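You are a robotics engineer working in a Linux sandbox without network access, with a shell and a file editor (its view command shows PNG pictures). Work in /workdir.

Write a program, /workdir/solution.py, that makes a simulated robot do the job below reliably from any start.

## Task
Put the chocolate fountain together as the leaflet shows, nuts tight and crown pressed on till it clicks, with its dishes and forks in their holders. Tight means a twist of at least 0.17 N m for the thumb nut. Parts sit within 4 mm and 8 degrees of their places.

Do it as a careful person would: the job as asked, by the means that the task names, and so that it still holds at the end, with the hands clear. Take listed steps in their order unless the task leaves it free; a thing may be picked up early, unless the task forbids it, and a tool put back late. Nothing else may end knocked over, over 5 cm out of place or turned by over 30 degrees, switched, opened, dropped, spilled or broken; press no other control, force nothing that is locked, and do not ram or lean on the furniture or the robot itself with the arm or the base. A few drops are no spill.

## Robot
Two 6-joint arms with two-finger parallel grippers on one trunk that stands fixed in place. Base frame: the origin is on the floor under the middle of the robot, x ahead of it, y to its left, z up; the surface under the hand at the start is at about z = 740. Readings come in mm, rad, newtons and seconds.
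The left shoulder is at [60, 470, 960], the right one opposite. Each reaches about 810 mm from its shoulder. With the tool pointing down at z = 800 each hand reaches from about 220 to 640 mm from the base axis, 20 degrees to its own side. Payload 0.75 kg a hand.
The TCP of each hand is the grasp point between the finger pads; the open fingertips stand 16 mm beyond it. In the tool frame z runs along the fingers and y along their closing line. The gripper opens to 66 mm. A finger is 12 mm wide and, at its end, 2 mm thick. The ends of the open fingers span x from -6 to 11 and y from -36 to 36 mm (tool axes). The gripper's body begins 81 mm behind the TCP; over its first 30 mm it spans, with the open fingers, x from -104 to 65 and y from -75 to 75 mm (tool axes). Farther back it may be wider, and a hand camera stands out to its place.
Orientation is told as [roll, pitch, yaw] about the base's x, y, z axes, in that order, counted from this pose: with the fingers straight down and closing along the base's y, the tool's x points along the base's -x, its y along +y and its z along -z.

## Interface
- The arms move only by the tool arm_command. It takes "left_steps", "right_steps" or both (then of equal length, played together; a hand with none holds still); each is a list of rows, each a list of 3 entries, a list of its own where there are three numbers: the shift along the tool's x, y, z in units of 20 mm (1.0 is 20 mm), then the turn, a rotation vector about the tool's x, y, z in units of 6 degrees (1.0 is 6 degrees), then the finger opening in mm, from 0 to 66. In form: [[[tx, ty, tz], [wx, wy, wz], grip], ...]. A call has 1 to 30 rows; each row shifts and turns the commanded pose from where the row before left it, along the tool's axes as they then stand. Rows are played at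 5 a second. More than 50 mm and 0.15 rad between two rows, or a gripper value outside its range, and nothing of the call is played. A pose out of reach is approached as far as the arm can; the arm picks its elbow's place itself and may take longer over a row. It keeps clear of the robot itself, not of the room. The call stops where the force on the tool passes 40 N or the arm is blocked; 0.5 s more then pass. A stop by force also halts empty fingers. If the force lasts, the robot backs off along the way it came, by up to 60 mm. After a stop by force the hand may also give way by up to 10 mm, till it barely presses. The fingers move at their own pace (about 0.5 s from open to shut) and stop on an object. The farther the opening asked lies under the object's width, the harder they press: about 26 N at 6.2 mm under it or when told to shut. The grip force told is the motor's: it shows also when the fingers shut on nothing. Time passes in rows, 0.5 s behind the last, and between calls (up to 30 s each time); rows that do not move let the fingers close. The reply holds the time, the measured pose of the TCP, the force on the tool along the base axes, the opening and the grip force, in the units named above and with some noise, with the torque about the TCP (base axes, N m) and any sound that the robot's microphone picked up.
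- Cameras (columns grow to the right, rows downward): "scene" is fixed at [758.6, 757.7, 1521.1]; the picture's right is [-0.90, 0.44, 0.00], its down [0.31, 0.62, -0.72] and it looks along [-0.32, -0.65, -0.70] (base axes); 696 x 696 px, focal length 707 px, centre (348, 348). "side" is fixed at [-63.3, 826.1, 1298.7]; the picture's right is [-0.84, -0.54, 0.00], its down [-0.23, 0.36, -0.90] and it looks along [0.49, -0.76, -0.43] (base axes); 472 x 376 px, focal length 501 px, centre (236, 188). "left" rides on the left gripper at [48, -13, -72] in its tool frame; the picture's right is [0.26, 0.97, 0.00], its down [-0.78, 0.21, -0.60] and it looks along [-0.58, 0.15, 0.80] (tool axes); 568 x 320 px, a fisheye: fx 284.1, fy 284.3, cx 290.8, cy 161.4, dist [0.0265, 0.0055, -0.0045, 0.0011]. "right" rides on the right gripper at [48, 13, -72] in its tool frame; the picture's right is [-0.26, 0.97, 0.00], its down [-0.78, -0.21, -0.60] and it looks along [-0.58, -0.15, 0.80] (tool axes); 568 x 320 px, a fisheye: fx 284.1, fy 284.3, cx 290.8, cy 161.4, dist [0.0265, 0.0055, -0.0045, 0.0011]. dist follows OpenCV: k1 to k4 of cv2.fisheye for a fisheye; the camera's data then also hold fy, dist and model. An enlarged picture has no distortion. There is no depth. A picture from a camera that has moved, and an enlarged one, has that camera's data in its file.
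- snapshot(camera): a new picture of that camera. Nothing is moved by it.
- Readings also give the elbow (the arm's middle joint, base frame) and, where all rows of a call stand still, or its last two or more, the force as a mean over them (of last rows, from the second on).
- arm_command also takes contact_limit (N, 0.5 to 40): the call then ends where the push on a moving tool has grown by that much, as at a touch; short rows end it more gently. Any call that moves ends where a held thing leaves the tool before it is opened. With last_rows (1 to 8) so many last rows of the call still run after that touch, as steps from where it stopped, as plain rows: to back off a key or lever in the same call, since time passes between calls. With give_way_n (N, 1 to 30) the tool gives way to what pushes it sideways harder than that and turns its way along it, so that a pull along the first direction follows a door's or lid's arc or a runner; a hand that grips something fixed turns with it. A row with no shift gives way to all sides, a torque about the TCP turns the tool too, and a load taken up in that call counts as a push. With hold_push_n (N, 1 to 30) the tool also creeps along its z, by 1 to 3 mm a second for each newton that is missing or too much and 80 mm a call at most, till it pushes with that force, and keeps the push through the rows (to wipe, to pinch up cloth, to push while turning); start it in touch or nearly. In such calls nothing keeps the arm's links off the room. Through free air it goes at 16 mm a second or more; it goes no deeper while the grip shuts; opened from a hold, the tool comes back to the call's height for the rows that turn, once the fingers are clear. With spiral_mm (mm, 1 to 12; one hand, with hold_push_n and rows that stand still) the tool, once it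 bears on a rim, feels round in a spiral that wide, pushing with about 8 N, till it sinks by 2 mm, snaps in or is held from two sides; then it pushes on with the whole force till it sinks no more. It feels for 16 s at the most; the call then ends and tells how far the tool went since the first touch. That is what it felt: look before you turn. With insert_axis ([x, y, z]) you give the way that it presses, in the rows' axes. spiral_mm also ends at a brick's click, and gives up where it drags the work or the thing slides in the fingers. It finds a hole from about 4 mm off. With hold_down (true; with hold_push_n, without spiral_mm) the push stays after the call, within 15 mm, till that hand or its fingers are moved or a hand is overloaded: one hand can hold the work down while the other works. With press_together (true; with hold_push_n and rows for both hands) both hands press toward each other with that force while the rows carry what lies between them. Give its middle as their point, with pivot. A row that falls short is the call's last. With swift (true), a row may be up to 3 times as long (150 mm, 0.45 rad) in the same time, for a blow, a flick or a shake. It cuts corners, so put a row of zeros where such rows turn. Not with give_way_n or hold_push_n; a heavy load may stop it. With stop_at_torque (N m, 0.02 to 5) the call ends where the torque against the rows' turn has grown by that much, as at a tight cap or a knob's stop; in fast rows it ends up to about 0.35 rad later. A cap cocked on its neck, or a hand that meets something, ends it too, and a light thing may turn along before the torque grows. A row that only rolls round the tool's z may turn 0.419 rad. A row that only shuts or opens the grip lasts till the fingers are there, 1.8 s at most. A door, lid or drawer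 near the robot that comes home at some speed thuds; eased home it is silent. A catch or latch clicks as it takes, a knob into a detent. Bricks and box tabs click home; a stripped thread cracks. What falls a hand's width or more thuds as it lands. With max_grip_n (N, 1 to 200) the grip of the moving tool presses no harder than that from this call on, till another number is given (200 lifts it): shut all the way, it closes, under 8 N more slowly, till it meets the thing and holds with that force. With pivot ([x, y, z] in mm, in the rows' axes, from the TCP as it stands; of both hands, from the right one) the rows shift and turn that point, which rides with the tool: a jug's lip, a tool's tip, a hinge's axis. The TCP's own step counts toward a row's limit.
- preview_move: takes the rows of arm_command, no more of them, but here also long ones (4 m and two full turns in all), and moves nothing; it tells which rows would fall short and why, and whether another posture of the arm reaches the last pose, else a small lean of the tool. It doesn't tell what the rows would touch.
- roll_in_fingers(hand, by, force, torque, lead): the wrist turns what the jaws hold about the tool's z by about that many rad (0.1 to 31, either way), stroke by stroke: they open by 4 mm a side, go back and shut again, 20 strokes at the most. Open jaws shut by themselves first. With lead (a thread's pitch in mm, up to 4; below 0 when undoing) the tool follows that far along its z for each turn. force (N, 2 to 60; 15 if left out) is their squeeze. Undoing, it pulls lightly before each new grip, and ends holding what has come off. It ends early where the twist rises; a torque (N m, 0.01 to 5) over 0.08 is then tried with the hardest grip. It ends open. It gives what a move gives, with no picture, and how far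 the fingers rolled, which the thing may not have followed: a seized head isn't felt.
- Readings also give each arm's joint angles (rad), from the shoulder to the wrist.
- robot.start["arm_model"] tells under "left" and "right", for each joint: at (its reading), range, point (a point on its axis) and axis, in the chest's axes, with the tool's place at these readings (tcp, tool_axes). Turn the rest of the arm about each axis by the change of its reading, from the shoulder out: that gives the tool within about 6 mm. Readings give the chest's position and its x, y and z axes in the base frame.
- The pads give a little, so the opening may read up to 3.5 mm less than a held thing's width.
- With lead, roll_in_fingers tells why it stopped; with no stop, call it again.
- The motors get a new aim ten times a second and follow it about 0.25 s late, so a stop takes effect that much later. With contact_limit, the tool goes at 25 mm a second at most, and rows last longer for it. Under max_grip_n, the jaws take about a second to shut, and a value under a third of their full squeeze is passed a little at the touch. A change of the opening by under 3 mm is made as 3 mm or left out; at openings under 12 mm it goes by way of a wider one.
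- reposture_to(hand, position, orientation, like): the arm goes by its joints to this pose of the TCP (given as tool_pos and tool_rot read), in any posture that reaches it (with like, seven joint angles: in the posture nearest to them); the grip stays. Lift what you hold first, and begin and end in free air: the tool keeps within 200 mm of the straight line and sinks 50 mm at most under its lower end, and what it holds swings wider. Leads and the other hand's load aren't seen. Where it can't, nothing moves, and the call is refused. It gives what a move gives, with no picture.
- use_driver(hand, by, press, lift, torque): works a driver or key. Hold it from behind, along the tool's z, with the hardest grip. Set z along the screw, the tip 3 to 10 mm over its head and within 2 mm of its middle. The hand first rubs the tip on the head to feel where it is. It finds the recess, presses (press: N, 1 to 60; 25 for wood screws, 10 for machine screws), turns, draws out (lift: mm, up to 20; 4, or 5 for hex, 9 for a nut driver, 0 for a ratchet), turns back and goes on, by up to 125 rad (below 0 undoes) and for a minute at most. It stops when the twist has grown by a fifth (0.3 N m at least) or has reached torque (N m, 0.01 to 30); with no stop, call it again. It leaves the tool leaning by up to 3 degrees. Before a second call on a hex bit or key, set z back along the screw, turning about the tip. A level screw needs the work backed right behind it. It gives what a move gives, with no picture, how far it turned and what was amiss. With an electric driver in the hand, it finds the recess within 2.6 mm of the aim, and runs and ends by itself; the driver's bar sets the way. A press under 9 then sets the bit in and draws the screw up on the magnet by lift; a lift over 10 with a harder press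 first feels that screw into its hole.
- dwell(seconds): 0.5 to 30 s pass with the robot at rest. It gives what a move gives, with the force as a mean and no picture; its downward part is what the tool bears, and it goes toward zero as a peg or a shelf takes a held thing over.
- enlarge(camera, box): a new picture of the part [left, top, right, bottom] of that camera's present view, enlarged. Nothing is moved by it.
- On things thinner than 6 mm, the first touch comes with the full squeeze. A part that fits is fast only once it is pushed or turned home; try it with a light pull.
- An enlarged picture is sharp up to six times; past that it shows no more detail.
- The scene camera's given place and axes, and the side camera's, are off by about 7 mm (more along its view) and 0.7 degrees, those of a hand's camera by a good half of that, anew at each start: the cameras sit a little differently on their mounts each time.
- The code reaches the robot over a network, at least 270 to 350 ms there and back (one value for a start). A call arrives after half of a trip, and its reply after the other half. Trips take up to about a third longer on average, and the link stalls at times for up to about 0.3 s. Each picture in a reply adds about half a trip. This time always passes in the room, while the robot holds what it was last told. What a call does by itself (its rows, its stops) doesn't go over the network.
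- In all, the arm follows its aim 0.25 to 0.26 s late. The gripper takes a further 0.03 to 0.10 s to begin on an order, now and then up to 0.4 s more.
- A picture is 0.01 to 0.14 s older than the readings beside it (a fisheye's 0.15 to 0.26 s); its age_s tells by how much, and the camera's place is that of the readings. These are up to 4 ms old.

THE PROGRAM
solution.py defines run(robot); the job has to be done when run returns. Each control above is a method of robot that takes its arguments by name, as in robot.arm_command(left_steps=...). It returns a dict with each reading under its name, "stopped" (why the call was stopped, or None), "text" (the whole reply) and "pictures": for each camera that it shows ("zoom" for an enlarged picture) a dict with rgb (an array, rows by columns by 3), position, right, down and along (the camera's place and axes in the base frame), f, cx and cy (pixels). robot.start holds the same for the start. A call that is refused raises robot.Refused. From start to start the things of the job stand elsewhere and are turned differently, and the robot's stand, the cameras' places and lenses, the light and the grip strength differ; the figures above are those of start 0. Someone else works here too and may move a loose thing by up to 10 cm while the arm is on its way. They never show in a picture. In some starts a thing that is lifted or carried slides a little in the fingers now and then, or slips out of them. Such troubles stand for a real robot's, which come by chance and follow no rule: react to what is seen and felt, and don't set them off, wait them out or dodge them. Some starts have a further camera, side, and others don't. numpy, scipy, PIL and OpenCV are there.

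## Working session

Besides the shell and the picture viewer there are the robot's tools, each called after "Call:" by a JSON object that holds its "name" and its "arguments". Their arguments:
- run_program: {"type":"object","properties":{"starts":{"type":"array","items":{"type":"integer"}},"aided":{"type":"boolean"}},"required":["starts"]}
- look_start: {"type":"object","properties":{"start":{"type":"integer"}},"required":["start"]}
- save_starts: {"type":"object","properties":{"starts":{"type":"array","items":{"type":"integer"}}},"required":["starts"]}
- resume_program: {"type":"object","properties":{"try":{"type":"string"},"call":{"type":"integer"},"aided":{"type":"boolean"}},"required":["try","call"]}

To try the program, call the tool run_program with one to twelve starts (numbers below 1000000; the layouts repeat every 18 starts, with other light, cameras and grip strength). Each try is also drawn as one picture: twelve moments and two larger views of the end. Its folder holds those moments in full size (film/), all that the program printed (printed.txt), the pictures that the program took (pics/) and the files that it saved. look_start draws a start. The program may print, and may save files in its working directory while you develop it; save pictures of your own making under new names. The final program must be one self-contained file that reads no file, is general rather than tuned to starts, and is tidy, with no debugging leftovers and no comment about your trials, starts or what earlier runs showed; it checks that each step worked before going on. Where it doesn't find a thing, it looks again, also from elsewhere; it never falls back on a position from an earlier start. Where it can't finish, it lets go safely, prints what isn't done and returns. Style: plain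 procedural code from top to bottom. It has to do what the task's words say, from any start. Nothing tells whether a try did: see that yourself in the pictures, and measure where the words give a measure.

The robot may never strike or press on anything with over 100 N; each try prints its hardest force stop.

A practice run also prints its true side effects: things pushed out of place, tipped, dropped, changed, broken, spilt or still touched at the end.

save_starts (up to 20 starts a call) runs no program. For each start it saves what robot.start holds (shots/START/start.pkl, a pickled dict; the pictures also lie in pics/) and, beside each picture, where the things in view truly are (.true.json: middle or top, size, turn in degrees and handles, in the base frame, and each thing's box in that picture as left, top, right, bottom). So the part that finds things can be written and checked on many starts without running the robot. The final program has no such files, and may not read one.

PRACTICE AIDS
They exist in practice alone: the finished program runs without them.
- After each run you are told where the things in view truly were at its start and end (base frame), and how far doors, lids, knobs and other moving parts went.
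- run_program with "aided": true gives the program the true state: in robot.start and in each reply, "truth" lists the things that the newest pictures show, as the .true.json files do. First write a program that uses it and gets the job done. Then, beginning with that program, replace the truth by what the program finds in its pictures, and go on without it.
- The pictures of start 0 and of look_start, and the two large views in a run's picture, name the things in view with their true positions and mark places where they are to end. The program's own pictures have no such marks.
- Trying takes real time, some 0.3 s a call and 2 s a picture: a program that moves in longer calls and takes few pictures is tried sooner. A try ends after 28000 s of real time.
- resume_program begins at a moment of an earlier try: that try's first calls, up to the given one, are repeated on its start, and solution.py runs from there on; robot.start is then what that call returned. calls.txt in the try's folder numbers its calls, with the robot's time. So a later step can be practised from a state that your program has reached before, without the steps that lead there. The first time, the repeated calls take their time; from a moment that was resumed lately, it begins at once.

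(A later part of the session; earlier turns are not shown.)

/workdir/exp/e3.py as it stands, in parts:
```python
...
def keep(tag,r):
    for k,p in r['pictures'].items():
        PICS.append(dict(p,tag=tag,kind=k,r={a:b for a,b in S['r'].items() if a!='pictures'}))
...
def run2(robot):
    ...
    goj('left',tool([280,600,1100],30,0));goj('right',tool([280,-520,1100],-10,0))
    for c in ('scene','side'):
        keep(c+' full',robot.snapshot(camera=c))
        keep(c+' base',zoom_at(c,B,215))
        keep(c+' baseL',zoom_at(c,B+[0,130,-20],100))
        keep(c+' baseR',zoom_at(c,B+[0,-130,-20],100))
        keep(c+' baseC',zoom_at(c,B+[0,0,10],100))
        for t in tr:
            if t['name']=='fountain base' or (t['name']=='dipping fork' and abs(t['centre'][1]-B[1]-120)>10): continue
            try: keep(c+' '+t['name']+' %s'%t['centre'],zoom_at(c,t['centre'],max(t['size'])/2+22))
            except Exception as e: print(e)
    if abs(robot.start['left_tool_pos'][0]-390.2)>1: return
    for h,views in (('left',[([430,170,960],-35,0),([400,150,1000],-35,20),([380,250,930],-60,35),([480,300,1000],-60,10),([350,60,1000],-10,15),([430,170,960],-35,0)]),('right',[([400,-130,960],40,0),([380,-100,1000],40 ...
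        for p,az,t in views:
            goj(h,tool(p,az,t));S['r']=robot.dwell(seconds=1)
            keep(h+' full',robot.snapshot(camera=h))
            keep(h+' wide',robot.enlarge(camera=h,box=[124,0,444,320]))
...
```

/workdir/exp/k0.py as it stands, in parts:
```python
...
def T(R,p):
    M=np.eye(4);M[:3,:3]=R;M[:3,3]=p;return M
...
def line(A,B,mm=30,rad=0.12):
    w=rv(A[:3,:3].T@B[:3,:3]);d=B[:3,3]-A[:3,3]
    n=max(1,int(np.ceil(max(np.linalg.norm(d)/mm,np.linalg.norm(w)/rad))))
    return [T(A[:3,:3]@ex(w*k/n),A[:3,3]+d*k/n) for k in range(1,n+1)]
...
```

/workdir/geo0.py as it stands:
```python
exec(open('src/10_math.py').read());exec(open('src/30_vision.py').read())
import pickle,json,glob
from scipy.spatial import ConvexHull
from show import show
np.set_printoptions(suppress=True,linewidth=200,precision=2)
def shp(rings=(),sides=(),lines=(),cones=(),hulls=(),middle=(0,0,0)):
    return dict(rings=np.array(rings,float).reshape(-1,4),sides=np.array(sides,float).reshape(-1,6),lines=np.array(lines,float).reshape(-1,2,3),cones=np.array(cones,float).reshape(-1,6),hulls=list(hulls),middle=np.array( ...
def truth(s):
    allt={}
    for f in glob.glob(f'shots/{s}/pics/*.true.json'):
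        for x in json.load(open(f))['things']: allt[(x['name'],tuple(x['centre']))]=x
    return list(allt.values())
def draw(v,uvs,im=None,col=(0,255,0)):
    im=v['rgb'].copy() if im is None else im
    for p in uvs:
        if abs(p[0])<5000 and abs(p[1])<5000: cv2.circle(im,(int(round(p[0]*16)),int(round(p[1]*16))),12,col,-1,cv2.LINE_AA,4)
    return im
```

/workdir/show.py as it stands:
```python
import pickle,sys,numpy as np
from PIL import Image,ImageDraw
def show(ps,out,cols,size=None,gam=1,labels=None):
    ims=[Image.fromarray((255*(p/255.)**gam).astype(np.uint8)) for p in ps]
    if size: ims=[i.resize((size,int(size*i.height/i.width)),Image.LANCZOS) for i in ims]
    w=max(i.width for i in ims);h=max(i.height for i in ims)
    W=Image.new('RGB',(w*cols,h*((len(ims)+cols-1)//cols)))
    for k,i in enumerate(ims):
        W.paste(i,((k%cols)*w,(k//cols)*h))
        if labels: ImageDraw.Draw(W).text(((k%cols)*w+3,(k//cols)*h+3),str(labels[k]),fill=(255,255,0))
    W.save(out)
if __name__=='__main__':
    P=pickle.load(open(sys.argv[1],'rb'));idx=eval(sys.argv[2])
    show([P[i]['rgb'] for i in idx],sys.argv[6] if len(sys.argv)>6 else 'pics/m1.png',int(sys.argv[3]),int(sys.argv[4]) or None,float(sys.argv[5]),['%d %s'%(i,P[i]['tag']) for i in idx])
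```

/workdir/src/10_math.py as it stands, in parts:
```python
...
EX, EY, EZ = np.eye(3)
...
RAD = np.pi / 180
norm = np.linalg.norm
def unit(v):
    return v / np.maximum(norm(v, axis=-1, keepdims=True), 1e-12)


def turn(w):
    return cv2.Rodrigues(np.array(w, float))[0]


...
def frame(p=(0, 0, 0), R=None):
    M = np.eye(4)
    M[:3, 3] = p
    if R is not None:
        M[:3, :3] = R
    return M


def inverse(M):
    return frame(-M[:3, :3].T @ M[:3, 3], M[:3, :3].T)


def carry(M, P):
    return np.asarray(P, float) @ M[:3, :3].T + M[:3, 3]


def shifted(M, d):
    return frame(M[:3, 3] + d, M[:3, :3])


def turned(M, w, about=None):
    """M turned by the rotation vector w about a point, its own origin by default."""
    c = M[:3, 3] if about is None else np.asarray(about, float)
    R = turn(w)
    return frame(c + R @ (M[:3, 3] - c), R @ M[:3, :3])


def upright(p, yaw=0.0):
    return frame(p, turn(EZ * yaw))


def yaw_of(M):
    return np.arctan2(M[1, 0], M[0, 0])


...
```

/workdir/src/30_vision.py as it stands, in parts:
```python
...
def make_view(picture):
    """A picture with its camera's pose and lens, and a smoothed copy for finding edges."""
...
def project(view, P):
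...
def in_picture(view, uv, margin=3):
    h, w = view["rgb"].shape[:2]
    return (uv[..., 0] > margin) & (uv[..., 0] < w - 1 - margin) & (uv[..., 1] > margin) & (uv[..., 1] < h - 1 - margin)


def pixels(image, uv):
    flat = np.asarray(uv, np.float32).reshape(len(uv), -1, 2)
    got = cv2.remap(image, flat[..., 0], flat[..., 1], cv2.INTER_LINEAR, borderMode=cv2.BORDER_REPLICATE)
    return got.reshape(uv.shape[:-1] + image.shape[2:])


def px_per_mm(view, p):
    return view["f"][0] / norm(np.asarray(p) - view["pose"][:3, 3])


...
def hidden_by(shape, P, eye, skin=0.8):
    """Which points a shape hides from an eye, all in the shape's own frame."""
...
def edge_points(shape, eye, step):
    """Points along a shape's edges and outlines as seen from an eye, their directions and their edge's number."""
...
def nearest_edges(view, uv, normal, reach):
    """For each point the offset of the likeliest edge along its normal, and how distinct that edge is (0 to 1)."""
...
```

```bash
cd /workdir; cat > geo2.py <<'EOF'
exec(open('geo0.py').read())
from scipy.ndimage import maximum_filter
C=pickle.load(open('cams0.pkl','rb'))
PP={s:pickle.load(open(f'runs/007_start{s}/pics.pkl','rb')) for s in (0,3,15)}
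def views(name):
    for s in PP:
        for p in PP[s]:
            for t in truth(s):
                c=p['tag'].split()[0]
                if t['name']==name and t['tilt']==0 and (p['tag']==c+' '+name+' %s'%t['centre'] or (name=='fountain base' and 'baseC' in p['tag'])):
                    v=make_view(p);v['pose']=C[s,c];yield v,np.array([t['centre'][0],t['centre'][1],752.]),t
ims=[]
for name,Rm,H in (('fountain bowl',100,40),('fountain tower',26,174),('large fountain tier',68,38),('medium fountain tier',56,38),('small fountain tier',44,38),('fountain crown',26,50),('sprinkle dish',29,40),('fountain base',85,95),('thumb nut',15,17)):
    r,z=np.meshgrid(np.arange(1,Rm,0.25),np.arange(-2,H,0.25));sc=0;n=0
    for v,c,t in views(name):
        gx=cv2.Sobel(v['soft'],-1,1,0)/8;gy=cv2.Sobel(v['soft'],-1,0,1)/8
        for a in np.linspace(0,2*np.pi,48,endpoint=False):
            W=c+np.stack([r*np.cos(a),r*np.sin(a),z],-1);uv=project(v,W);tn=unit(project(v,W+[-np.sin(a)*.1,np.cos(a)*.1,0])-uv)
            g=norm(pixels(gx,uv)*tn[...,1:]-pixels(gy,uv)*tn[...,:1],axis=2);sc=sc+g/(g+4);n+=1
    sc/=n;pk=(sc==maximum_filter(sc,5));i=np.argsort(-sc[pk])[:14]
    print(name,' '.join('(%.2f,%.2f|%.2f)'%x for x in zip(r[pk][i],z[pk][i],sc[pk][i])))
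    # silhouette plane picture from the lowest view
    v,c,t=min(views(name),key=lambda x:x[0]['pose'][2,3]);e=unit((v['pose'][:3,3]-c)*[1,1,0]);side=np.cross(EZ,e)
EOF
python3 geo2.py
```

```text
fountain bowl (9.50,3.50|0.77) (95.00,36.25|0.74) (92.25,36.50|0.72) (8.25,1.75|0.66) (80.00,3.25|0.63) (6.25,5.25|0.51) (1.50,9.50|0.50) (4.25,7.50|0.50) (95.50,23.50|0.47) (3.00,10.75|0.44) (94.75,21.00|0.44) (94.00,18.75|0.42) (1.00,14.25|0.40) (83.75,3.25|0.39)
fountain tower (11.00,170.00|0.84) (11.75,171.00|0.82) (13.00,170.00|0.80) (1.00,162.00|0.54) (15.50,136.50|0.54) (18.50,100.50|0.53) (2.25,163.00|0.52) (21.50,64.50|0.51) (1.00,125.00|0.49) (14.00,163.25|0.47) (4.00,163.00|0.47) (3.50,162.25|0.47) (14.00,160.75|0.46) (21.50,66.50|0.45)
large fountain tier (19.50,34.25|0.79) (60.00,9.25|0.65) (22.50,34.25|0.64) (63.75,0.25|0.56) (19.75,20.25|0.55) (22.50,22.25|0.49) (18.00,21.50|0.45) (20.50,17.25|0.45) (23.00,24.75|0.43) (7.25,27.00|0.40) (14.25,30.50|0.38) (9.25,28.00|0.38) (15.50,31.75|0.38) (16.00,14.75|0.37)
medium fountain tier (16.50,34.25|0.78) (19.50,34.00|0.58) (52.00,0.25|0.51) (19.50,22.00|0.50) (16.25,20.25|0.47) (1.00,28.25|0.45) (3.25,27.25|0.43) (1.00,0.00|0.42) (17.50,17.00|0.40) (18.50,19.25|0.40) (11.00,31.25|0.40) (15.25,22.75|0.39) (5.25,27.75|0.38) (1.75,1.75|0.37)
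small fountain tier (14.00,34.00|0.83) (17.00,34.00|0.62) (40.00,0.00|0.52) (1.00,28.00|0.52) (17.00,22.00|0.52) (1.00,27.00|0.51) (1.50,13.75|0.44) (13.75,20.00|0.43) (1.00,10.00|0.40) (1.50,9.00|0.38) (1.75,3.75|0.38) (6.75,37.75|0.36) (9.75,31.50|0.36) (13.25,0.50|0.36)
fountain crown (21.50,46.00|0.66) (17.50,0.00|0.28) (21.50,40.00|0.26) (21.75,42.50|0.25) (19.25,1.25|0.22) (24.50,44.00|0.22) (24.00,48.75|0.21) (24.75,48.25|0.20) (25.75,48.75|0.20) (17.75,25.00|0.19) (22.75,49.75|0.19) (17.75,4.50|0.18) (17.75,3.50|0.18) (17.75,6.50|0.18)
sprinkle dish (25.50,36.00|0.86) (22.75,36.00|0.81) (1.25,32.75|0.59) (15.50,31.75|0.55) (1.00,29.25|0.55) (13.50,30.50|0.54) (19.75,32.50|0.54) (2.75,26.50|0.54) (15.75,33.25|0.54) (12.75,30.00|0.54) (13.00,33.00|0.54) (16.50,32.75|0.54) (15.50,34.25|0.54) (2.00,26.50|0.54)
fountain base (8.75,75.00|0.83) (8.00,76.25|0.81) (74.50,68.50|0.73) (9.00,70.25|0.61) (6.00,67.75|0.50) (1.50,70.25|0.48) (80.00,12.50|0.46) (1.00,66.00|0.46) (5.75,65.50|0.44) (2.00,65.75|0.44) (5.75,70.50|0.43) (4.25,71.25|0.43) (2.00,67.50|0.43) (1.00,68.75|0.42)
thumb nut (3.25,14.00|0.85) (12.25,14.00|0.73) (12.25,0.00|0.49) (1.00,12.00|0.41) (1.00,16.25|0.40) (12.25,3.25|0.30) (12.25,6.50|0.29) (12.25,5.00|0.29) (12.25,8.25|0.28) (2.25,5.75|0.26) (1.25,4.75|0.26) (14.25,4.50|0.26) (13.75,5.75|0.25) (2.00,8.00|0.25)
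```

```bash
cd /workdir; cat > geo3.py <<'EOF'
exec(open('geo0.py').read())
C=pickle.load(open('cams0.pkl','rb'))
PP={s:pickle.load(open(f'runs/007_start{s}/pics.pkl','rb')) for s in (0,3,15)}
def get(s,tag):
    p=[p for p in PP[s] if p['tag'].startswith(tag)][0];v=make_view(p);v['pose']=C[s,tag.split()[0]];return v
def plane(v,o,u,w,ur,wr,k,step=10,gam=0.7):
    a,b=np.meshgrid(np.arange(ur[0],ur[1],1/k),np.arange(wr[1],wr[0],-1/k))
    im=pixels(v['rgb'],project(v,np.array(o,float)+a[...,None]*u+b[...,None]*w));im=(255*(im/255.)**gam).astype(np.uint8)
    ov=im.copy()
    for x in range(int(np.ceil(ur[0]/step))*step,int(ur[1]),step):
        cv2.line(ov,(int((x-ur[0])*k),0),(int((x-ur[0])*k),5000),(255,255,0))
    for x in range(int(np.ceil(wr[0]/step))*step,int(wr[1]),step):
        cv2.line(ov,(0,int((wr[1]-x)*k)),(5000,int((wr[1]-x)*k)),(255,255,0))
    im=cv2.addWeighted(im,0.7,ov,0.3,0)
    for x in range(int(np.ceil(ur[0]/step/2))*step*2,int(ur[1]),step*2): cv2.putText(im,str(x),(int((x-ur[0])*k),10),0,0.35,(0,0,255))
    for x in range(int(np.ceil(wr[0]/step/2))*step*2,int(wr[1]),step*2): cv2.putText(im,str(x),(0,int((wr[1]-x)*k)),0,0.35,(0,0,255))
    return im
def sil(s,tag,c,R,H,k):
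    v=get(s,tag);e=unit((v['pose'][:3,3]-[c[0],c[1],0])*[1,1,0]);return plane(v,[c[0],c[1],752],np.cross(EZ,e),EZ,(-R,R),H,k)
if __name__=='__main__':
    a=[sil(0,'side fountain tower',(319,385),35,(-15,180),4),sil(0,'side fountain auger',(660,-30),25,(-5,190),4),sil(0,'side dipping',(660,150),20,(-15,180),4),plane(get(15,'scene fountain tower'),[351,326,756],turn(EZ*(-80+90)*RAD)[:,0],turn(EZ*(-80+90)*RAD)[:,1],(-35,35),(-97.5,97.5),4),sil(0,'side fountain crown',(369,241),30,(-20,58),10)]
    Image=__import__('PIL.Image').Image;cv2.imwrite('pics/m1.png',np.hstack(a)[...,::-1])
    b=[plane(get(15,'side base'),[515,30,762],EY,-EX,(-200,200),(-100,200),3.5)]
    b=[plane(get(15,'side base'),[515,30,764],-EY,EX,(-210,210),(-100,180),3.5)]
    cv2.imwrite('pics/m2.png',b[0][...,::-1])
EOF
python3 geo3.py
```

```text
(no output)
```

View /workdir/pics/m1.png

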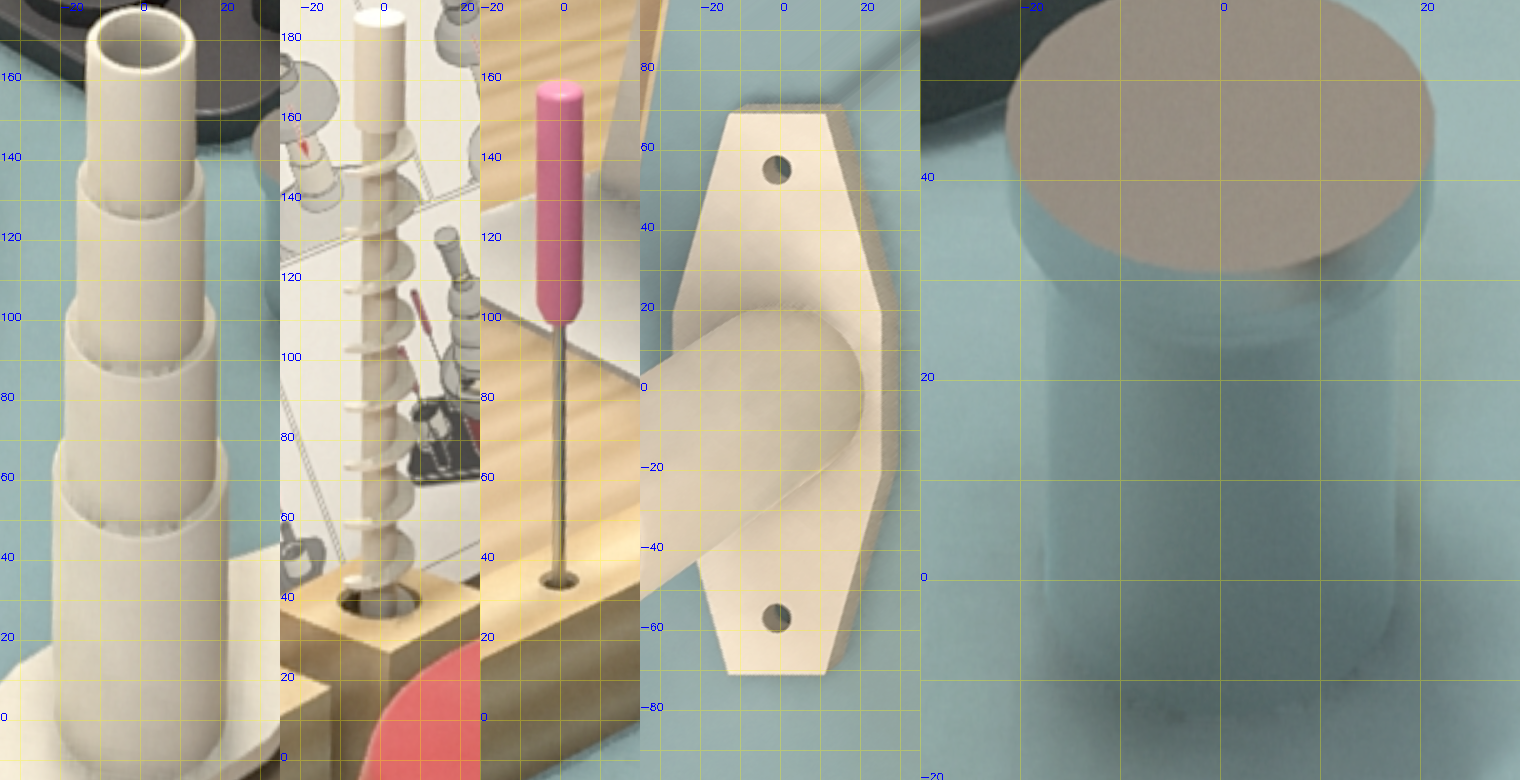

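View /workdir/pics/m2.png

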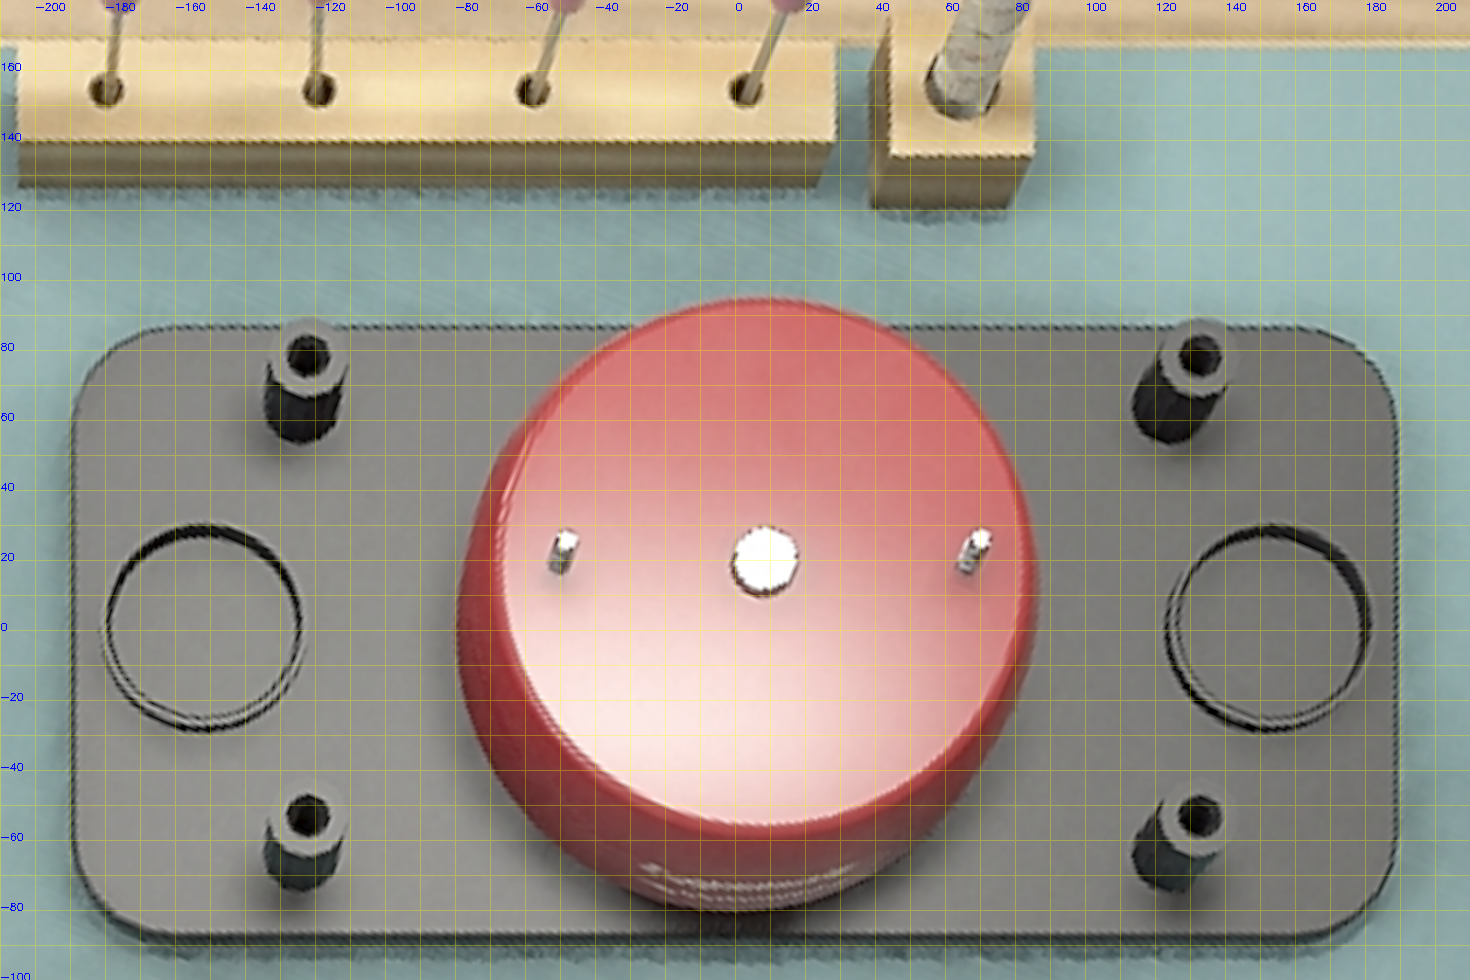

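```bash
cd /workdir; cat > geo4.py <<'EOF'
exec(open('geo0.py').read())
import sys,os
G=dict(tx=88,ty=190,tc=30,tz=12,hr0=80,hr1=74.5,hz1=68.5,br=8.8,bz=75,sy=56,sr=2.9,kx=64,ky=124,kz=54,kr=10.8,kh=5.8,ry=152,ri=27,ro=29.5,rz=20,
 rw=14,rl0=-25,rl1=205,rh=35,rr=4.5,bw=19,bh=40,bhr=10.5,
 b_ro=95,b_ri=92.3,b_z=36.2,b_fr=80,b_fz=3.2,b_c=9.5,b_h=3.7,b_hy=56,
 t_ri=11,t_ro=13.3,t_z=170,t_r1=16,t_r2=19,t_r3=22,t_z1=136,t_z2=100,t_z3=64,t_fz=4,t_h=3.7,t_hy=56,t_fx=26,t_fx2=12,t_fy=70,t_fy2=20,
 Li=19.5,Lo=22.5,Lz=34,Lz2=22,LR=64,LR2=60,Lz3=9.2,Mi=16.5,Mo=19.5,Mz=34,Mz2=22,MR=52,Si=14,So=17,Sz=34,Sz2=22,SR=40,
 c_r=21.5,c_z=46,c_z2=40,c_b=17.5,d_o=25.5,d_i=22.8,d_z=36,d_b=25,d_bz=1,n_r=12.25,n_i=3.25,n_z=14,a_r=6.3,a_z=185.5,a_z2=151,a_c=4.5,f_r=5.9,f_z=157,f_z2=104,f_s=1.8)
if os.path.exists('G.json'): G.update(json.load(open('G.json')))
def lathe(pts,x=0,y=0): return [(x,y)+tuple(a)+tuple(b) for a,b in zip(pts,pts[1:])]
def hull(P): return np.unique(np.round(ConvexHull(np.array(P,float)).equations,6),axis=0)
def loop(P,z): return [((*P[i-1],z),(*P[i],z)) for i in range(len(P))]
def prism(P,z0,z1): return hull([(*p,z) for p in P for z in (z0,z1)])
HC={}
def cached(k,f):
    if k not in HC: HC[k]=f()
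    return HC[k]
def shape(name,g):
    g=type('o',(),g)
    if name=='fountain base':
        out=[(sx*(g.tx-g.tc)+g.tc*np.cos(a),sy*(g.ty-g.tc)+g.tc*np.sin(a)) for q,(sx,sy) in enumerate(((1,1),(-1,1),(-1,-1),(1,-1))) for a in q*np.pi/2+np.linspace(0,np.pi/2,5)]
        rings=[(0,0,g.hr0,g.tz),(0,0,g.hr1,g.hz1),(0,0,g.br,g.bz)];sides=[];cones=lathe([(80,12),(80,54),(74.5,68.5),(72,70),(9,70),(9,75),(0,75)])
        for s in (-1,1):
            sides+=[(0,s*g.sy,g.sr,72,g.sr,90)];cones+=lathe([(2.8,70),(2.8,92)],0,s*56)
            rings+=[(0,s*g.ry,g.ri,g.rz),(0,s*g.ry,g.ro,g.rz),(0,s*g.ry,g.ro,g.tz),(0,s*g.ry,g.ri,g.tz)];cones+=lathe([(g.ri,g.tz),(g.ri,g.rz),(g.ro,g.rz),(g.ro,g.tz)],0,s*g.ry)
            for u in (-1,1):
                x,y=u*g.kx,s*g.ky
                rings+=[(x,y,g.kr,g.kz),(x,y,g.kh,g.kz),(x,y,g.kr,g.tz)];sides+=[(x,y,g.kr,g.tz,g.kr,g.kz)];cones+=lathe([(g.kr,g.tz),(g.kr,g.kz),(0,g.kz)],x,y)
        return shp(rings,sides,loop(out,g.tz),cones,middle=(0,0,30))
    if name=='rack':
        A=[(-g.rw,g.rl0),(g.rw,g.rl0),(g.rw,g.rl1),(-g.rw,g.rl1)];B=[(-g.bw,-60-g.bw),(g.bw,-60-g.bw),(g.bw,-60+g.bw),(-g.bw,-60+g.bw)]
        return shp([(0,y,g.rr,g.rh) for y in (0,60,120,180)]+[(0,-60,g.bhr,g.bh)],lines=loop(A,g.rh)+loop(B,g.bh),hulls=cached('rack',lambda:[prism(A,0,g.rh),prism(B,0,g.bh)]))
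    if name=='fountain bowl':
        return shp([(0,0,g.b_ro,g.b_z),(0,0,g.b_ri,g.b_z),(0,0,g.b_fr,g.b_fz),(0,0,g.b_c,g.b_fz),(g.b_hy,0,g.b_h,g.b_fz),(-g.b_hy,0,g.b_h,g.b_fz)],cones=lathe([(g.b_fr,g.b_fz),(92,22),(g.b_ri,g.b_z),(g.b_ro,g.b_z),(95,22)]))
    if name=='fountain tower':
        F=[(g.t_fy,-g.t_fx2),(g.t_fy,g.t_fx2),(g.t_fy2,g.t_fx),(-g.t_fy2,g.t_fx),(-g.t_fy,g.t_fx2),(-g.t_fy,-g.t_fx2),(-g.t_fy2,-g.t_fx),(g.t_fy2,-g.t_fx)]
        pr=[(g.t_r3,g.t_fz),(g.t_r3,g.t_z3),(g.t_r2,g.t_z3),(g.t_r2,g.t_z2),(g.t_r1,g.t_z2),(g.t_r1,g.t_z1),(g.t_ro,g.t_z1),(g.t_ro,g.t_z),(g.t_ri,g.t_z)]
        return shp([(0,0,*pr[i]) for i in (1,3,5,7,8)]+[(s*g.t_hy,0,g.t_h,g.t_fz) for s in (-1,1)],lathe(pr)[0:7:2],loop(F,g.t_fz),lathe(pr))
    if 'tier' in name:
        k=name[0].upper();i,o,z,z2,R=(getattr(g,k+s) for s in ('i','o','z','z2','R'))
        pr=[(R,0),(R-4,9),(o,z2),(o,z),(i,z)]
        return shp([(0,0,R,0),(0,0,o,z2),(0,0,o,z),(0,0,i,z)]+([(0,0,g.LR2,g.Lz3)] if k=='L' else []),lathe(pr)[2:3],cones=lathe(pr))
    if name=='fountain crown':
        pr=[(g.c_b,0),(g.c_b,35),(g.c_r,g.c_z2),(g.c_r,g.c_z),(0,g.c_z)];return shp([(0,0,*pr[i]) for i in (0,2,3)],lathe(pr)[0:3:2],cones=lathe(pr))
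    if name=='sprinkle dish':
        pr=[(g.d_b,g.d_bz),(g.d_o,g.d_z),(g.d_i,g.d_z),(0,g.d_z)];return shp([(0,0,*p) for p in pr[:3]],lathe(pr)[:1],cones=lathe(pr))
    if name=='thumb nut':
        pr=[(g.n_r,0),(g.n_r,g.n_z),(g.n_i,g.n_z)];return shp([(0,0,*p) for p in pr],lathe(pr)[:1],cones=lathe(pr))
    if name=='fountain auger':
        pr=[(g.a_r,g.a_z2),(g.a_r,g.a_z),(0,g.a_z)];return shp([(0,0,*p) for p in pr[:2]],lathe(pr)[:1]+[(0,0,g.a_c,45,g.a_c,145)],cones=lathe(pr))
    if name=='dipping fork':
        pr=[(g.f_r,g.f_z2),(g.f_r,g.f_z),(0,g.f_z)];return shp([(0,0,*p) for p in pr[:2]],lathe(pr)[:1]+[(0,0,g.f_s,40,g.f_s,95)],cones=lathe(pr))
C=pickle.load(open('cams0.pkl','rb'));OBS=[];M={}
for s in (0,3,15):
    PP=pickle.load(open(f'runs/007_start{s}/pics.pkl','rb'));tr=truth(s)
    M[s,'rack']=frame([660,30,752])
    for t in tr:
        key=(s,t['name']+' %s'%t['centre']);M[key]=upright([t['centre'][0],t['centre'][1],752],0 if 'base' in t['name'] else t['yaw']*RAD)
        for p in PP:
            c=p['tag'].split()[0]
            if (t['tilt']==0 or 'fork' in t['name']) and (p['tag']==c+' '+key[1] or ('base' in t['name'] and 'base' in p['tag'])):
                OBS.append((make_view(p),(s,c),key,t['name']))
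                if p['tag'][-4:]=='base' or 'fork' in t['name'] or 'auger' in t['name']: OBS.append((make_view(p),(s,c),(s,'rack'),'rack'))
keys=list(G);ck=list(C);mk=sorted({o[2] for o in OBS});N=len(keys)+6*len(ck)+6*len(mk)
for it,reach_mm in enumerate([2.5,2,1.5,1.2,1,1,0.8,0.8]):
    H=np.zeros((N,N));b=np.zeros(N);ims=[];rms=[]
    for v,c,m,name in OBS:
        v['pose']=C[c];S=shape(name,G);eye=carry(inverse(M[m]),C[c][:3,3]);k=px_per_mm(v,M[m][:3,3]);st=6/k
        P,D,_=edge_points(S,eye,st);W=carry(M[m],P);uv=project(v,W);keep=in_picture(v,uv)&~hidden_by(S,P,eye)
        if keep.sum()<5: continue
        n=unit(project(v,W+0.2*D@M[m][:3,:3].T)-uv)[:,::-1]*[1,-1];n=n[keep];uv=uv[keep];W=W[keep]
        d,w=nearest_edges(v,uv,n,max(2,int(round(reach_mm*k))));w=w/(1+(d/max(0.7,reach_mm*k/4))**2);rms.append(np.sqrt((w*d*d).sum()/w.sum())/k)
        J=np.zeros((len(d),N));f=lambda X:((project(v,X)-uv)*n).sum(1)/1e-4
        for i,kk in enumerate(keys):
            P2=edge_points(shape(name,dict(G,**{kk:G[kk]+1e-4})),eye,st)[0] if kk in USED.get(name,keys) else P if 0 else None
            if P2 is not None and P2.shape==P.shape: J[:,i]=f(carry(M[m],P2[keep]))
        USED=globals().setdefault('USED',{})
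        for j in range(6):
            e=np.eye(3)[j%3]*1e-4
            J[:,len(keys)+6*ck.index(c)+j]=f(W+e if j<3 else W+np.cross(e/1000,W-[515,30,780]))
            J[:,len(keys)+6*len(ck)+6*mk.index(m)+j]=f(W+e if j<3 else W+np.cross(e/100,W-M[m][:3,3]))
        H+=J.T@(J*w[:,None]);b+=J.T@(w*d)
        if it==7: ims.append((name,draw(v,uv)))
    pr=np.ones(N)*3.0
    for i,m in enumerate(mk):
        o=len(keys)+6*len(ck)+6*i
        if 'base' in m[1]: pr[o:o+6]=1e9
        else:
            pr[o+2]=1e9
            if 'fork' not in m[1] and 'auger' not in m[1]: pr[o+3:o+5]=1e9
    x=np.linalg.solve(H+np.diag(pr),b)
    for i,kk in enumerate(keys): G[kk]+=x[i]
    for i,c in enumerate(ck):
        e=x[len(keys)+6*i:][:6];C[c]=inverse(shifted(turned(np.eye(4),e[3:]/1000,[515,30,780]),e[:3]))@C[c]
    for i,m in enumerate(mk):
        e=x[len(keys)+6*len(ck)+6*i:][:6];M[m]=shifted(turned(M[m],e[3:]/100),e[:3])
    print(it,np.mean(rms),np.abs(x).max())
print(' '.join('%s=%.2f'%kv for kv in G.items()))
for m in mk: print(m,M[m][:3,3],M[m][:2,2],round(yaw_of(M[m])/RAD,1)) if m[0]==0 or m[1]=='rack' else 0
pickle.dump((ims,C),open('geo4.pkl','wb'));json.dump(G,open('G_out.json','w'))
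EOF
sed -i 's/^keys=list(G);/USED={}\nfor nm in {o[3] for o in OBS}:\n    P0=edge_points(shape(nm,G),np.array([500,400,600.]),5)[0];USED[nm]=[k for k in G if not np.array_equal(P0,edge_points(shape(nm,dict(G,**{k:G[k]+1e-4})),np.array([500,400,600.]),5)[0])]\nkeys=list(G);/' geo4.py; time python3 geo4.py
```

```text
0 0.389509233387525 1.6972407895328712
1 0.2635275755083346 0.989251762217405
2 0.20912860172810718 0.4853320297151455
3 0.19010927725198745 0.24017909194096695
4 0.18020533317224718 0.13007585257514068
5 0.17899428734538453 0.11554766572536326
6 0.1717280502412712 0.10594963737461773
7 0.17107795730633452 0.09023042753536488
tx=87.53 ty=189.74 tc=29.27 tz=11.25 hr0=78.68 hr1=74.35 hz1=68.43 br=8.88 bz=74.90 sy=56.00 sr=2.95 kx=64.00 ky=123.98 kz=52.06 kr=10.74 kh=5.94 ry=152.04 ri=27.74 ro=28.97 rz=19.45 rw=14.08 rl0=-25.18 rl1=205.12 rh=34.99 rr=4.85 bw=20.10 bh=39.98 bhr=10.52 b_ro=94.97 b_ri=92.33 b_z=35.97 b_fr=80.00 b_fz=2.93 b_c=9.59 b_h=3.55 b_hy=56.02 t_ri=11.01 t_ro=13.44 t_z=169.97 t_r1=16.03 t_r2=18.96 t_r3=21.94 t_z1=136.84 t_z2=100.88 t_z3=64.93 t_fz=5.06 t_h=3.49 t_hy=56.00 t_fx=26.12 t_fx2=12.08 t_fy=70.10 t_fy2=20.02 Li=19.48 Lo=22.58 Lz=34.02 Lz2=22.04 LR=63.89 LR2=59.93 Lz3=8.98 Mi=16.49 Mo=19.56 Mz=34.02 Mz2=22.01 MR=51.91 Si=13.98 So=17.07 Sz=34.03 Sz2=22.04 SR=39.94 c_r=21.44 c_z=46.03 c_z2=39.92 c_b=17.47 d_o=25.48 d_i=22.86 d_z=36.03 d_b=25.39 d_bz=1.37 n_r=12.19 n_i=3.25 n_z=14.02 a_r=6.47 a_z=185.51 a_z2=150.60 a_c=4.42 f_r=5.85 f_z=157.02 f_z2=103.10 f_s=1.74
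(0, 'dipping fork [660.0, 150.0, 831.0]') [660.03 149.96 752.  ] [ 0. -0.] -90.0
(0, 'fountain auger [660.0, -30.0, 845.0]') [659.87 -30.46 752.  ] [0. 0.] -90.0
(0, 'fountain base [515.0, 30.0, 798.0]') [515.  30. 752.] [ 0. -0.] 0.0
(0, 'fountain bowl [549.0, 384.0, 770.0]') [549.06 384.03 752.  ] [-0.  0.] 89.0
(0, 'fountain crown [369.0, 241.0, 775.0]') [369.01 241.05 752.  ] [-0.  0.] -37.0
(0, 'fountain tower [319.0, 385.0, 837.0]') [319.03 385.02 752.  ] [-0. -0.] -103.8
(0, 'large fountain tier [581.0, -239.0, 769.0]') [ 580.88 -239.15  752.  ] [0. 0.] -93.0
(0, 'medium fountain tier [602.0, -394.0, 769.0]') [ 601.85 -394.22  752.  ] [-0. -0.] -155.0
(0, 'rack') [659.92  29.88 752.  ] [-0.  0.] -0.0
(0, 'small fountain tier [425.0, -227.0, 769.0]') [ 424.85 -227.12  752.  ] [-0. -0.] 113.0
(0, 'sprinkle dish [306.0, -235.0, 770.0]') [ 305.81 -235.14  752.  ] [0. 0.] 94.0
(0, 'sprinkle dish [350.0, -40.0, 770.0]') [349.89 -40.07 752.  ] [0. 0.] -90.0
(0, 'thumb nut [308.0, 245.0, 759.0]') [307.97 245.01 752.  ] [-0.  0.] -57.0
(3, 'rack') [659.85  30.15 752.  ] [-0.  0.] -0.0
(15, 'rack') [659.93  29.92 752.  ] [-0.  0.] 0.0
real	0m25.451s
user	0m45.223s
sys	0m1.568s
```

```bash
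cd /workdir; python3 -c "
import json
g=json.load(open('G_out.json'));g.update(ri=26.5,ro=29,rz=20,kz=52,tz=11.5,hr0=80);json.dump(g,open('G.json','w'))"; python3 geo4.py | grep tx; python3 - <<'EOF'
import pickle
from show import show
ims,C=pickle.load(open('geo4.pkl','rb'))
b=[i for n,i in ims if n=='fountain base']
print(len(b))
show([b[1],b[3],b[9],b[17]],'pics/m1.png',2,None,0.55)
EOF
```

```text
tx=87.49 ty=189.77 tc=29.25 tz=11.26 hr0=78.74 hr1=74.36 hz1=68.47 br=8.88 bz=74.93 sy=55.99 sr=2.95 kx=64.01 ky=123.97 kz=52.08 kr=10.74 kh=5.94 ry=152.16 ri=27.47 ro=28.74 rz=19.10 rw=14.08 rl0=-25.18 rl1=205.12 rh=34.99 rr=4.85 bw=20.10 bh=39.99 bhr=10.52 b_ro=94.97 b_ri=92.33 b_z=35.96 b_fr=80.00 b_fz=2.92 b_c=9.59 b_h=3.55 b_hy=56.02 t_ri=11.01 t_ro=13.44 t_z=169.97 t_r1=16.03 t_r2=18.96 t_r3=21.95 t_z1=136.85 t_z2=100.88 t_z3=64.93 t_fz=5.07 t_h=3.49 t_hy=56.00 t_fx=26.12 t_fx2=12.08 t_fy=70.10 t_fy2=20.02 Li=19.48 Lo=22.58 Lz=34.03 Lz2=22.04 LR=63.88 LR2=59.93 Lz3=8.98 Mi=16.49 Mo=19.56 Mz=34.02 Mz2=22.01 MR=51.91 Si=13.98 So=17.07 Sz=34.03 Sz2=22.03 SR=39.94 c_r=21.44 c_z=46.03 c_z2=39.92 c_b=17.47 d_o=25.48 d_i=22.86 d_z=36.03 d_b=25.39 d_bz=1.35 n_r=12.19 n_i=3.25 n_z=14.02 a_r=6.48 a_z=185.51 a_z2=149.91 a_c=4.42 f_r=5.85 f_z=157.01 f_z2=102.99 f_s=1.74
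24
```

View /workdir/pics/m1.png

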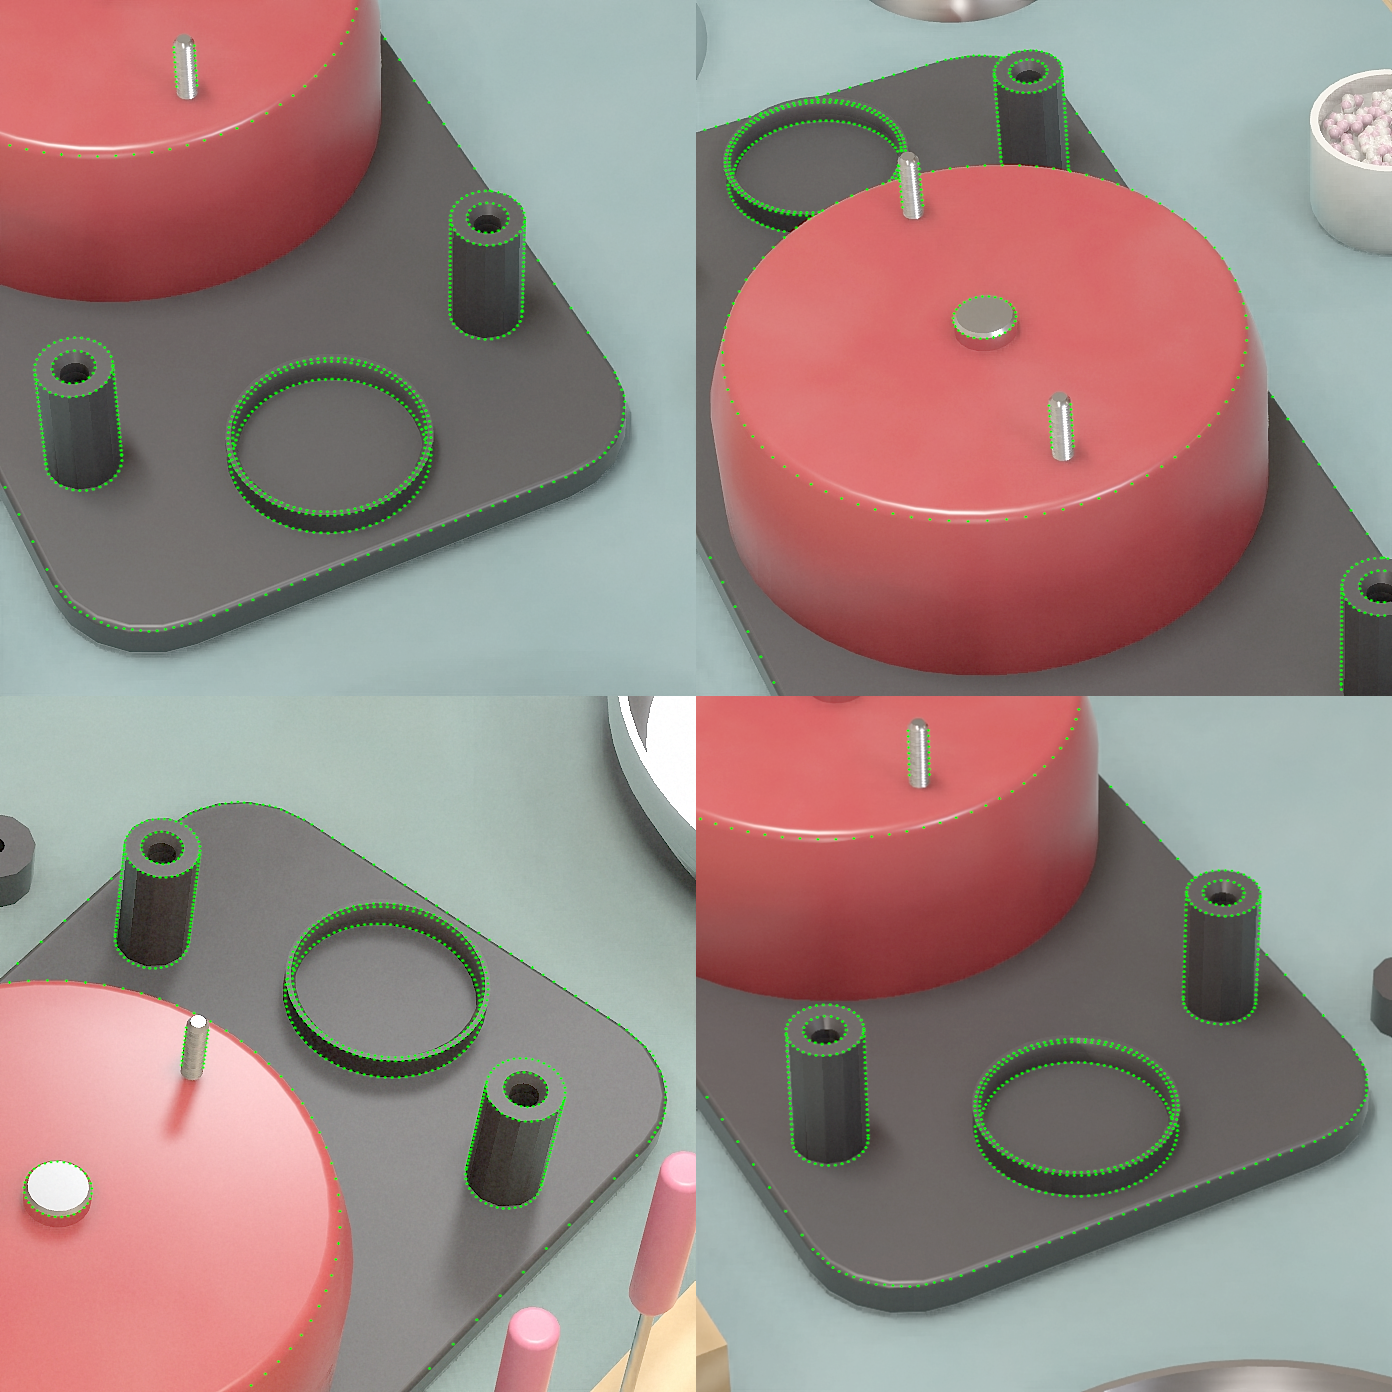

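```bash
cd /workdir; cat > geo5.py <<'EOF'
exec(open('geo3.py').read().split("if __name__")[0])
from scipy.ndimage import maximum_filter
C=pickle.load(open('geo4.pkl','rb'))[1]
def vote(tags,c,rr,zz,n=6):
    r,z=np.meshgrid(np.arange(*rr,0.1),np.arange(*zz,0.1));sc=0;k=0
    for s in (0,3,15):
      for cam in ('scene','side'):
        v=get(s,cam+' '+tags)
        gx=cv2.Sobel(v['soft'],-1,1,0)/8;gy=cv2.Sobel(v['soft'],-1,0,1)/8
        for a in np.linspace(0,2*np.pi,60,endpoint=False):
            W=np.array(c)+np.stack([r*np.cos(a),r*np.sin(a),z],-1);uv=project(v,W);tn=unit(project(v,W+[-np.sin(a)*.1,np.cos(a)*.1,0])-uv)
            g=norm(pixels(gx,uv)*tn[...,1:]-pixels(gy,uv)*tn[...,:1],axis=2);sc=sc+g/(g+4);k+=1
    sc/=k;pk=(sc==maximum_filter(sc,7));i=np.argsort(-sc[pk])[:n]
    print(tags,' '.join('(%.2f,%.2f|%.2f)'%x for x in zip(r[pk][i],z[pk][i],sc[pk][i])))
vote('baseL',(515,182,752),(24,32),(9,23));vote('baseC',(515,30,752),(74,84),(8,18));vote('baseL',(579,154,752),(2,13),(45,55))
def vline(axis,rng,other,zz,n=4):
    u,z=np.meshgrid(np.arange(*rng,0.25),np.arange(*zz,0.5));sc=0
    for s in (0,3,15):
      for cam in ('scene','side'):
        v=get(s,cam+' full');gx=cv2.Sobel(v['soft'],-1,1,0)/8;gy=cv2.Sobel(v['soft'],-1,0,1)/8
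        for t in np.linspace(*other,40):
            W=np.stack([u,t+0*u,z] if axis==0 else [t+0*u,u,z],-1)+[515,30,752];uv=project(v,W);tn=unit(project(v,W+(EY if axis==0 else EX))-uv)
            g=norm(pixels(gx,uv)*tn[...,1:]-pixels(gy,uv)*tn[...,:1],axis=2);sc=sc+g/(g+4)*in_picture(v,uv)
    sc/=240;pk=(sc==maximum_filter(sc,7));i=np.argsort(-sc[pk])[:n]
    print(axis,' '.join('(%.2f,%.2f|%.2f)'%x for x in zip(u[pk][i],z[pk][i],sc[pk][i])))
vline(0,(-300,-190),(-400,400),(-20,5),6);vline(0,(150,200),(-450,450),(-20,5));vline(1,(450,650),(-200,150),(-20,5));vline(1,(-700,-450),(-200,150),(-20,5),6)
a=plane(get(15,'side full'),[515,30,752],-EY,EX,(-700,800),(-330,500),1,50)
def prof(s,tag,c,pr,R,H,k):
    v=get(s,tag);S=shp([(0,0,*p) for p in pr]);P,D,_=edge_points(S,EZ,1.5);im=v['rgb']
    return draw(v,project(v,P+[c[0],c[1],752]))
b=[prof(0,'side fountain bowl',(549.06,384.03),[(83.5,0),(95,22),(95,36)],0,0,0),prof(0,'side small',(424.85,-227.12),[(40,0),(36,9),(28,17),(17,22)],0,0,0),prof(0,'side medium',(601.85,-394.2),[(52,0),(48,9),(34,17),(19.5,22)],0,0,0)]
cv2.imwrite('pics/m1.png',np.vstack([a[:,:1416],np.hstack(b)])[...,::-1])
EOF
python3 geo5.py
```

```text
baseL (28.60,18.60|0.69) (27.80,19.70|0.66) (28.00,10.10|0.64) (29.40,12.20|0.63) (28.90,11.20|0.62) (25.40,13.60|0.62)
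baseC (79.80,12.00|0.47) (83.90,16.20|0.32) (75.30,8.00|0.31) (83.40,17.90|0.30) (82.00,9.10|0.28) (83.80,11.30|0.27)
baseL (6.00,52.10|0.83) (3.80,49.70|0.76) (10.80,52.10|0.69) (2.20,46.60|0.52) (2.10,51.20|0.49) (2.00,52.10|0.48)
0 (-255.00,-13.00|0.85) (-213.75,-3.00|0.75) (-219.50,-9.00|0.69) (-217.00,-9.00|0.68) (-242.25,4.50|0.64) (-244.50,1.50|0.63)
0 (174.50,-0.50|0.75) (172.00,2.50|0.72) (178.00,-3.00|0.65) (170.00,-20.00|0.65)
1 (489.25,-3.00|0.61) (486.75,-0.50|0.60) (484.50,-11.50|0.49) (482.75,-16.00|0.47)
1 (-489.25,-1.00|0.75) (-486.25,0.50|0.73) (-493.75,-4.00|0.73) (-649.25,-11.50|0.59) (-656.75,-15.50|0.58) (-662.50,-18.00|0.54)
```

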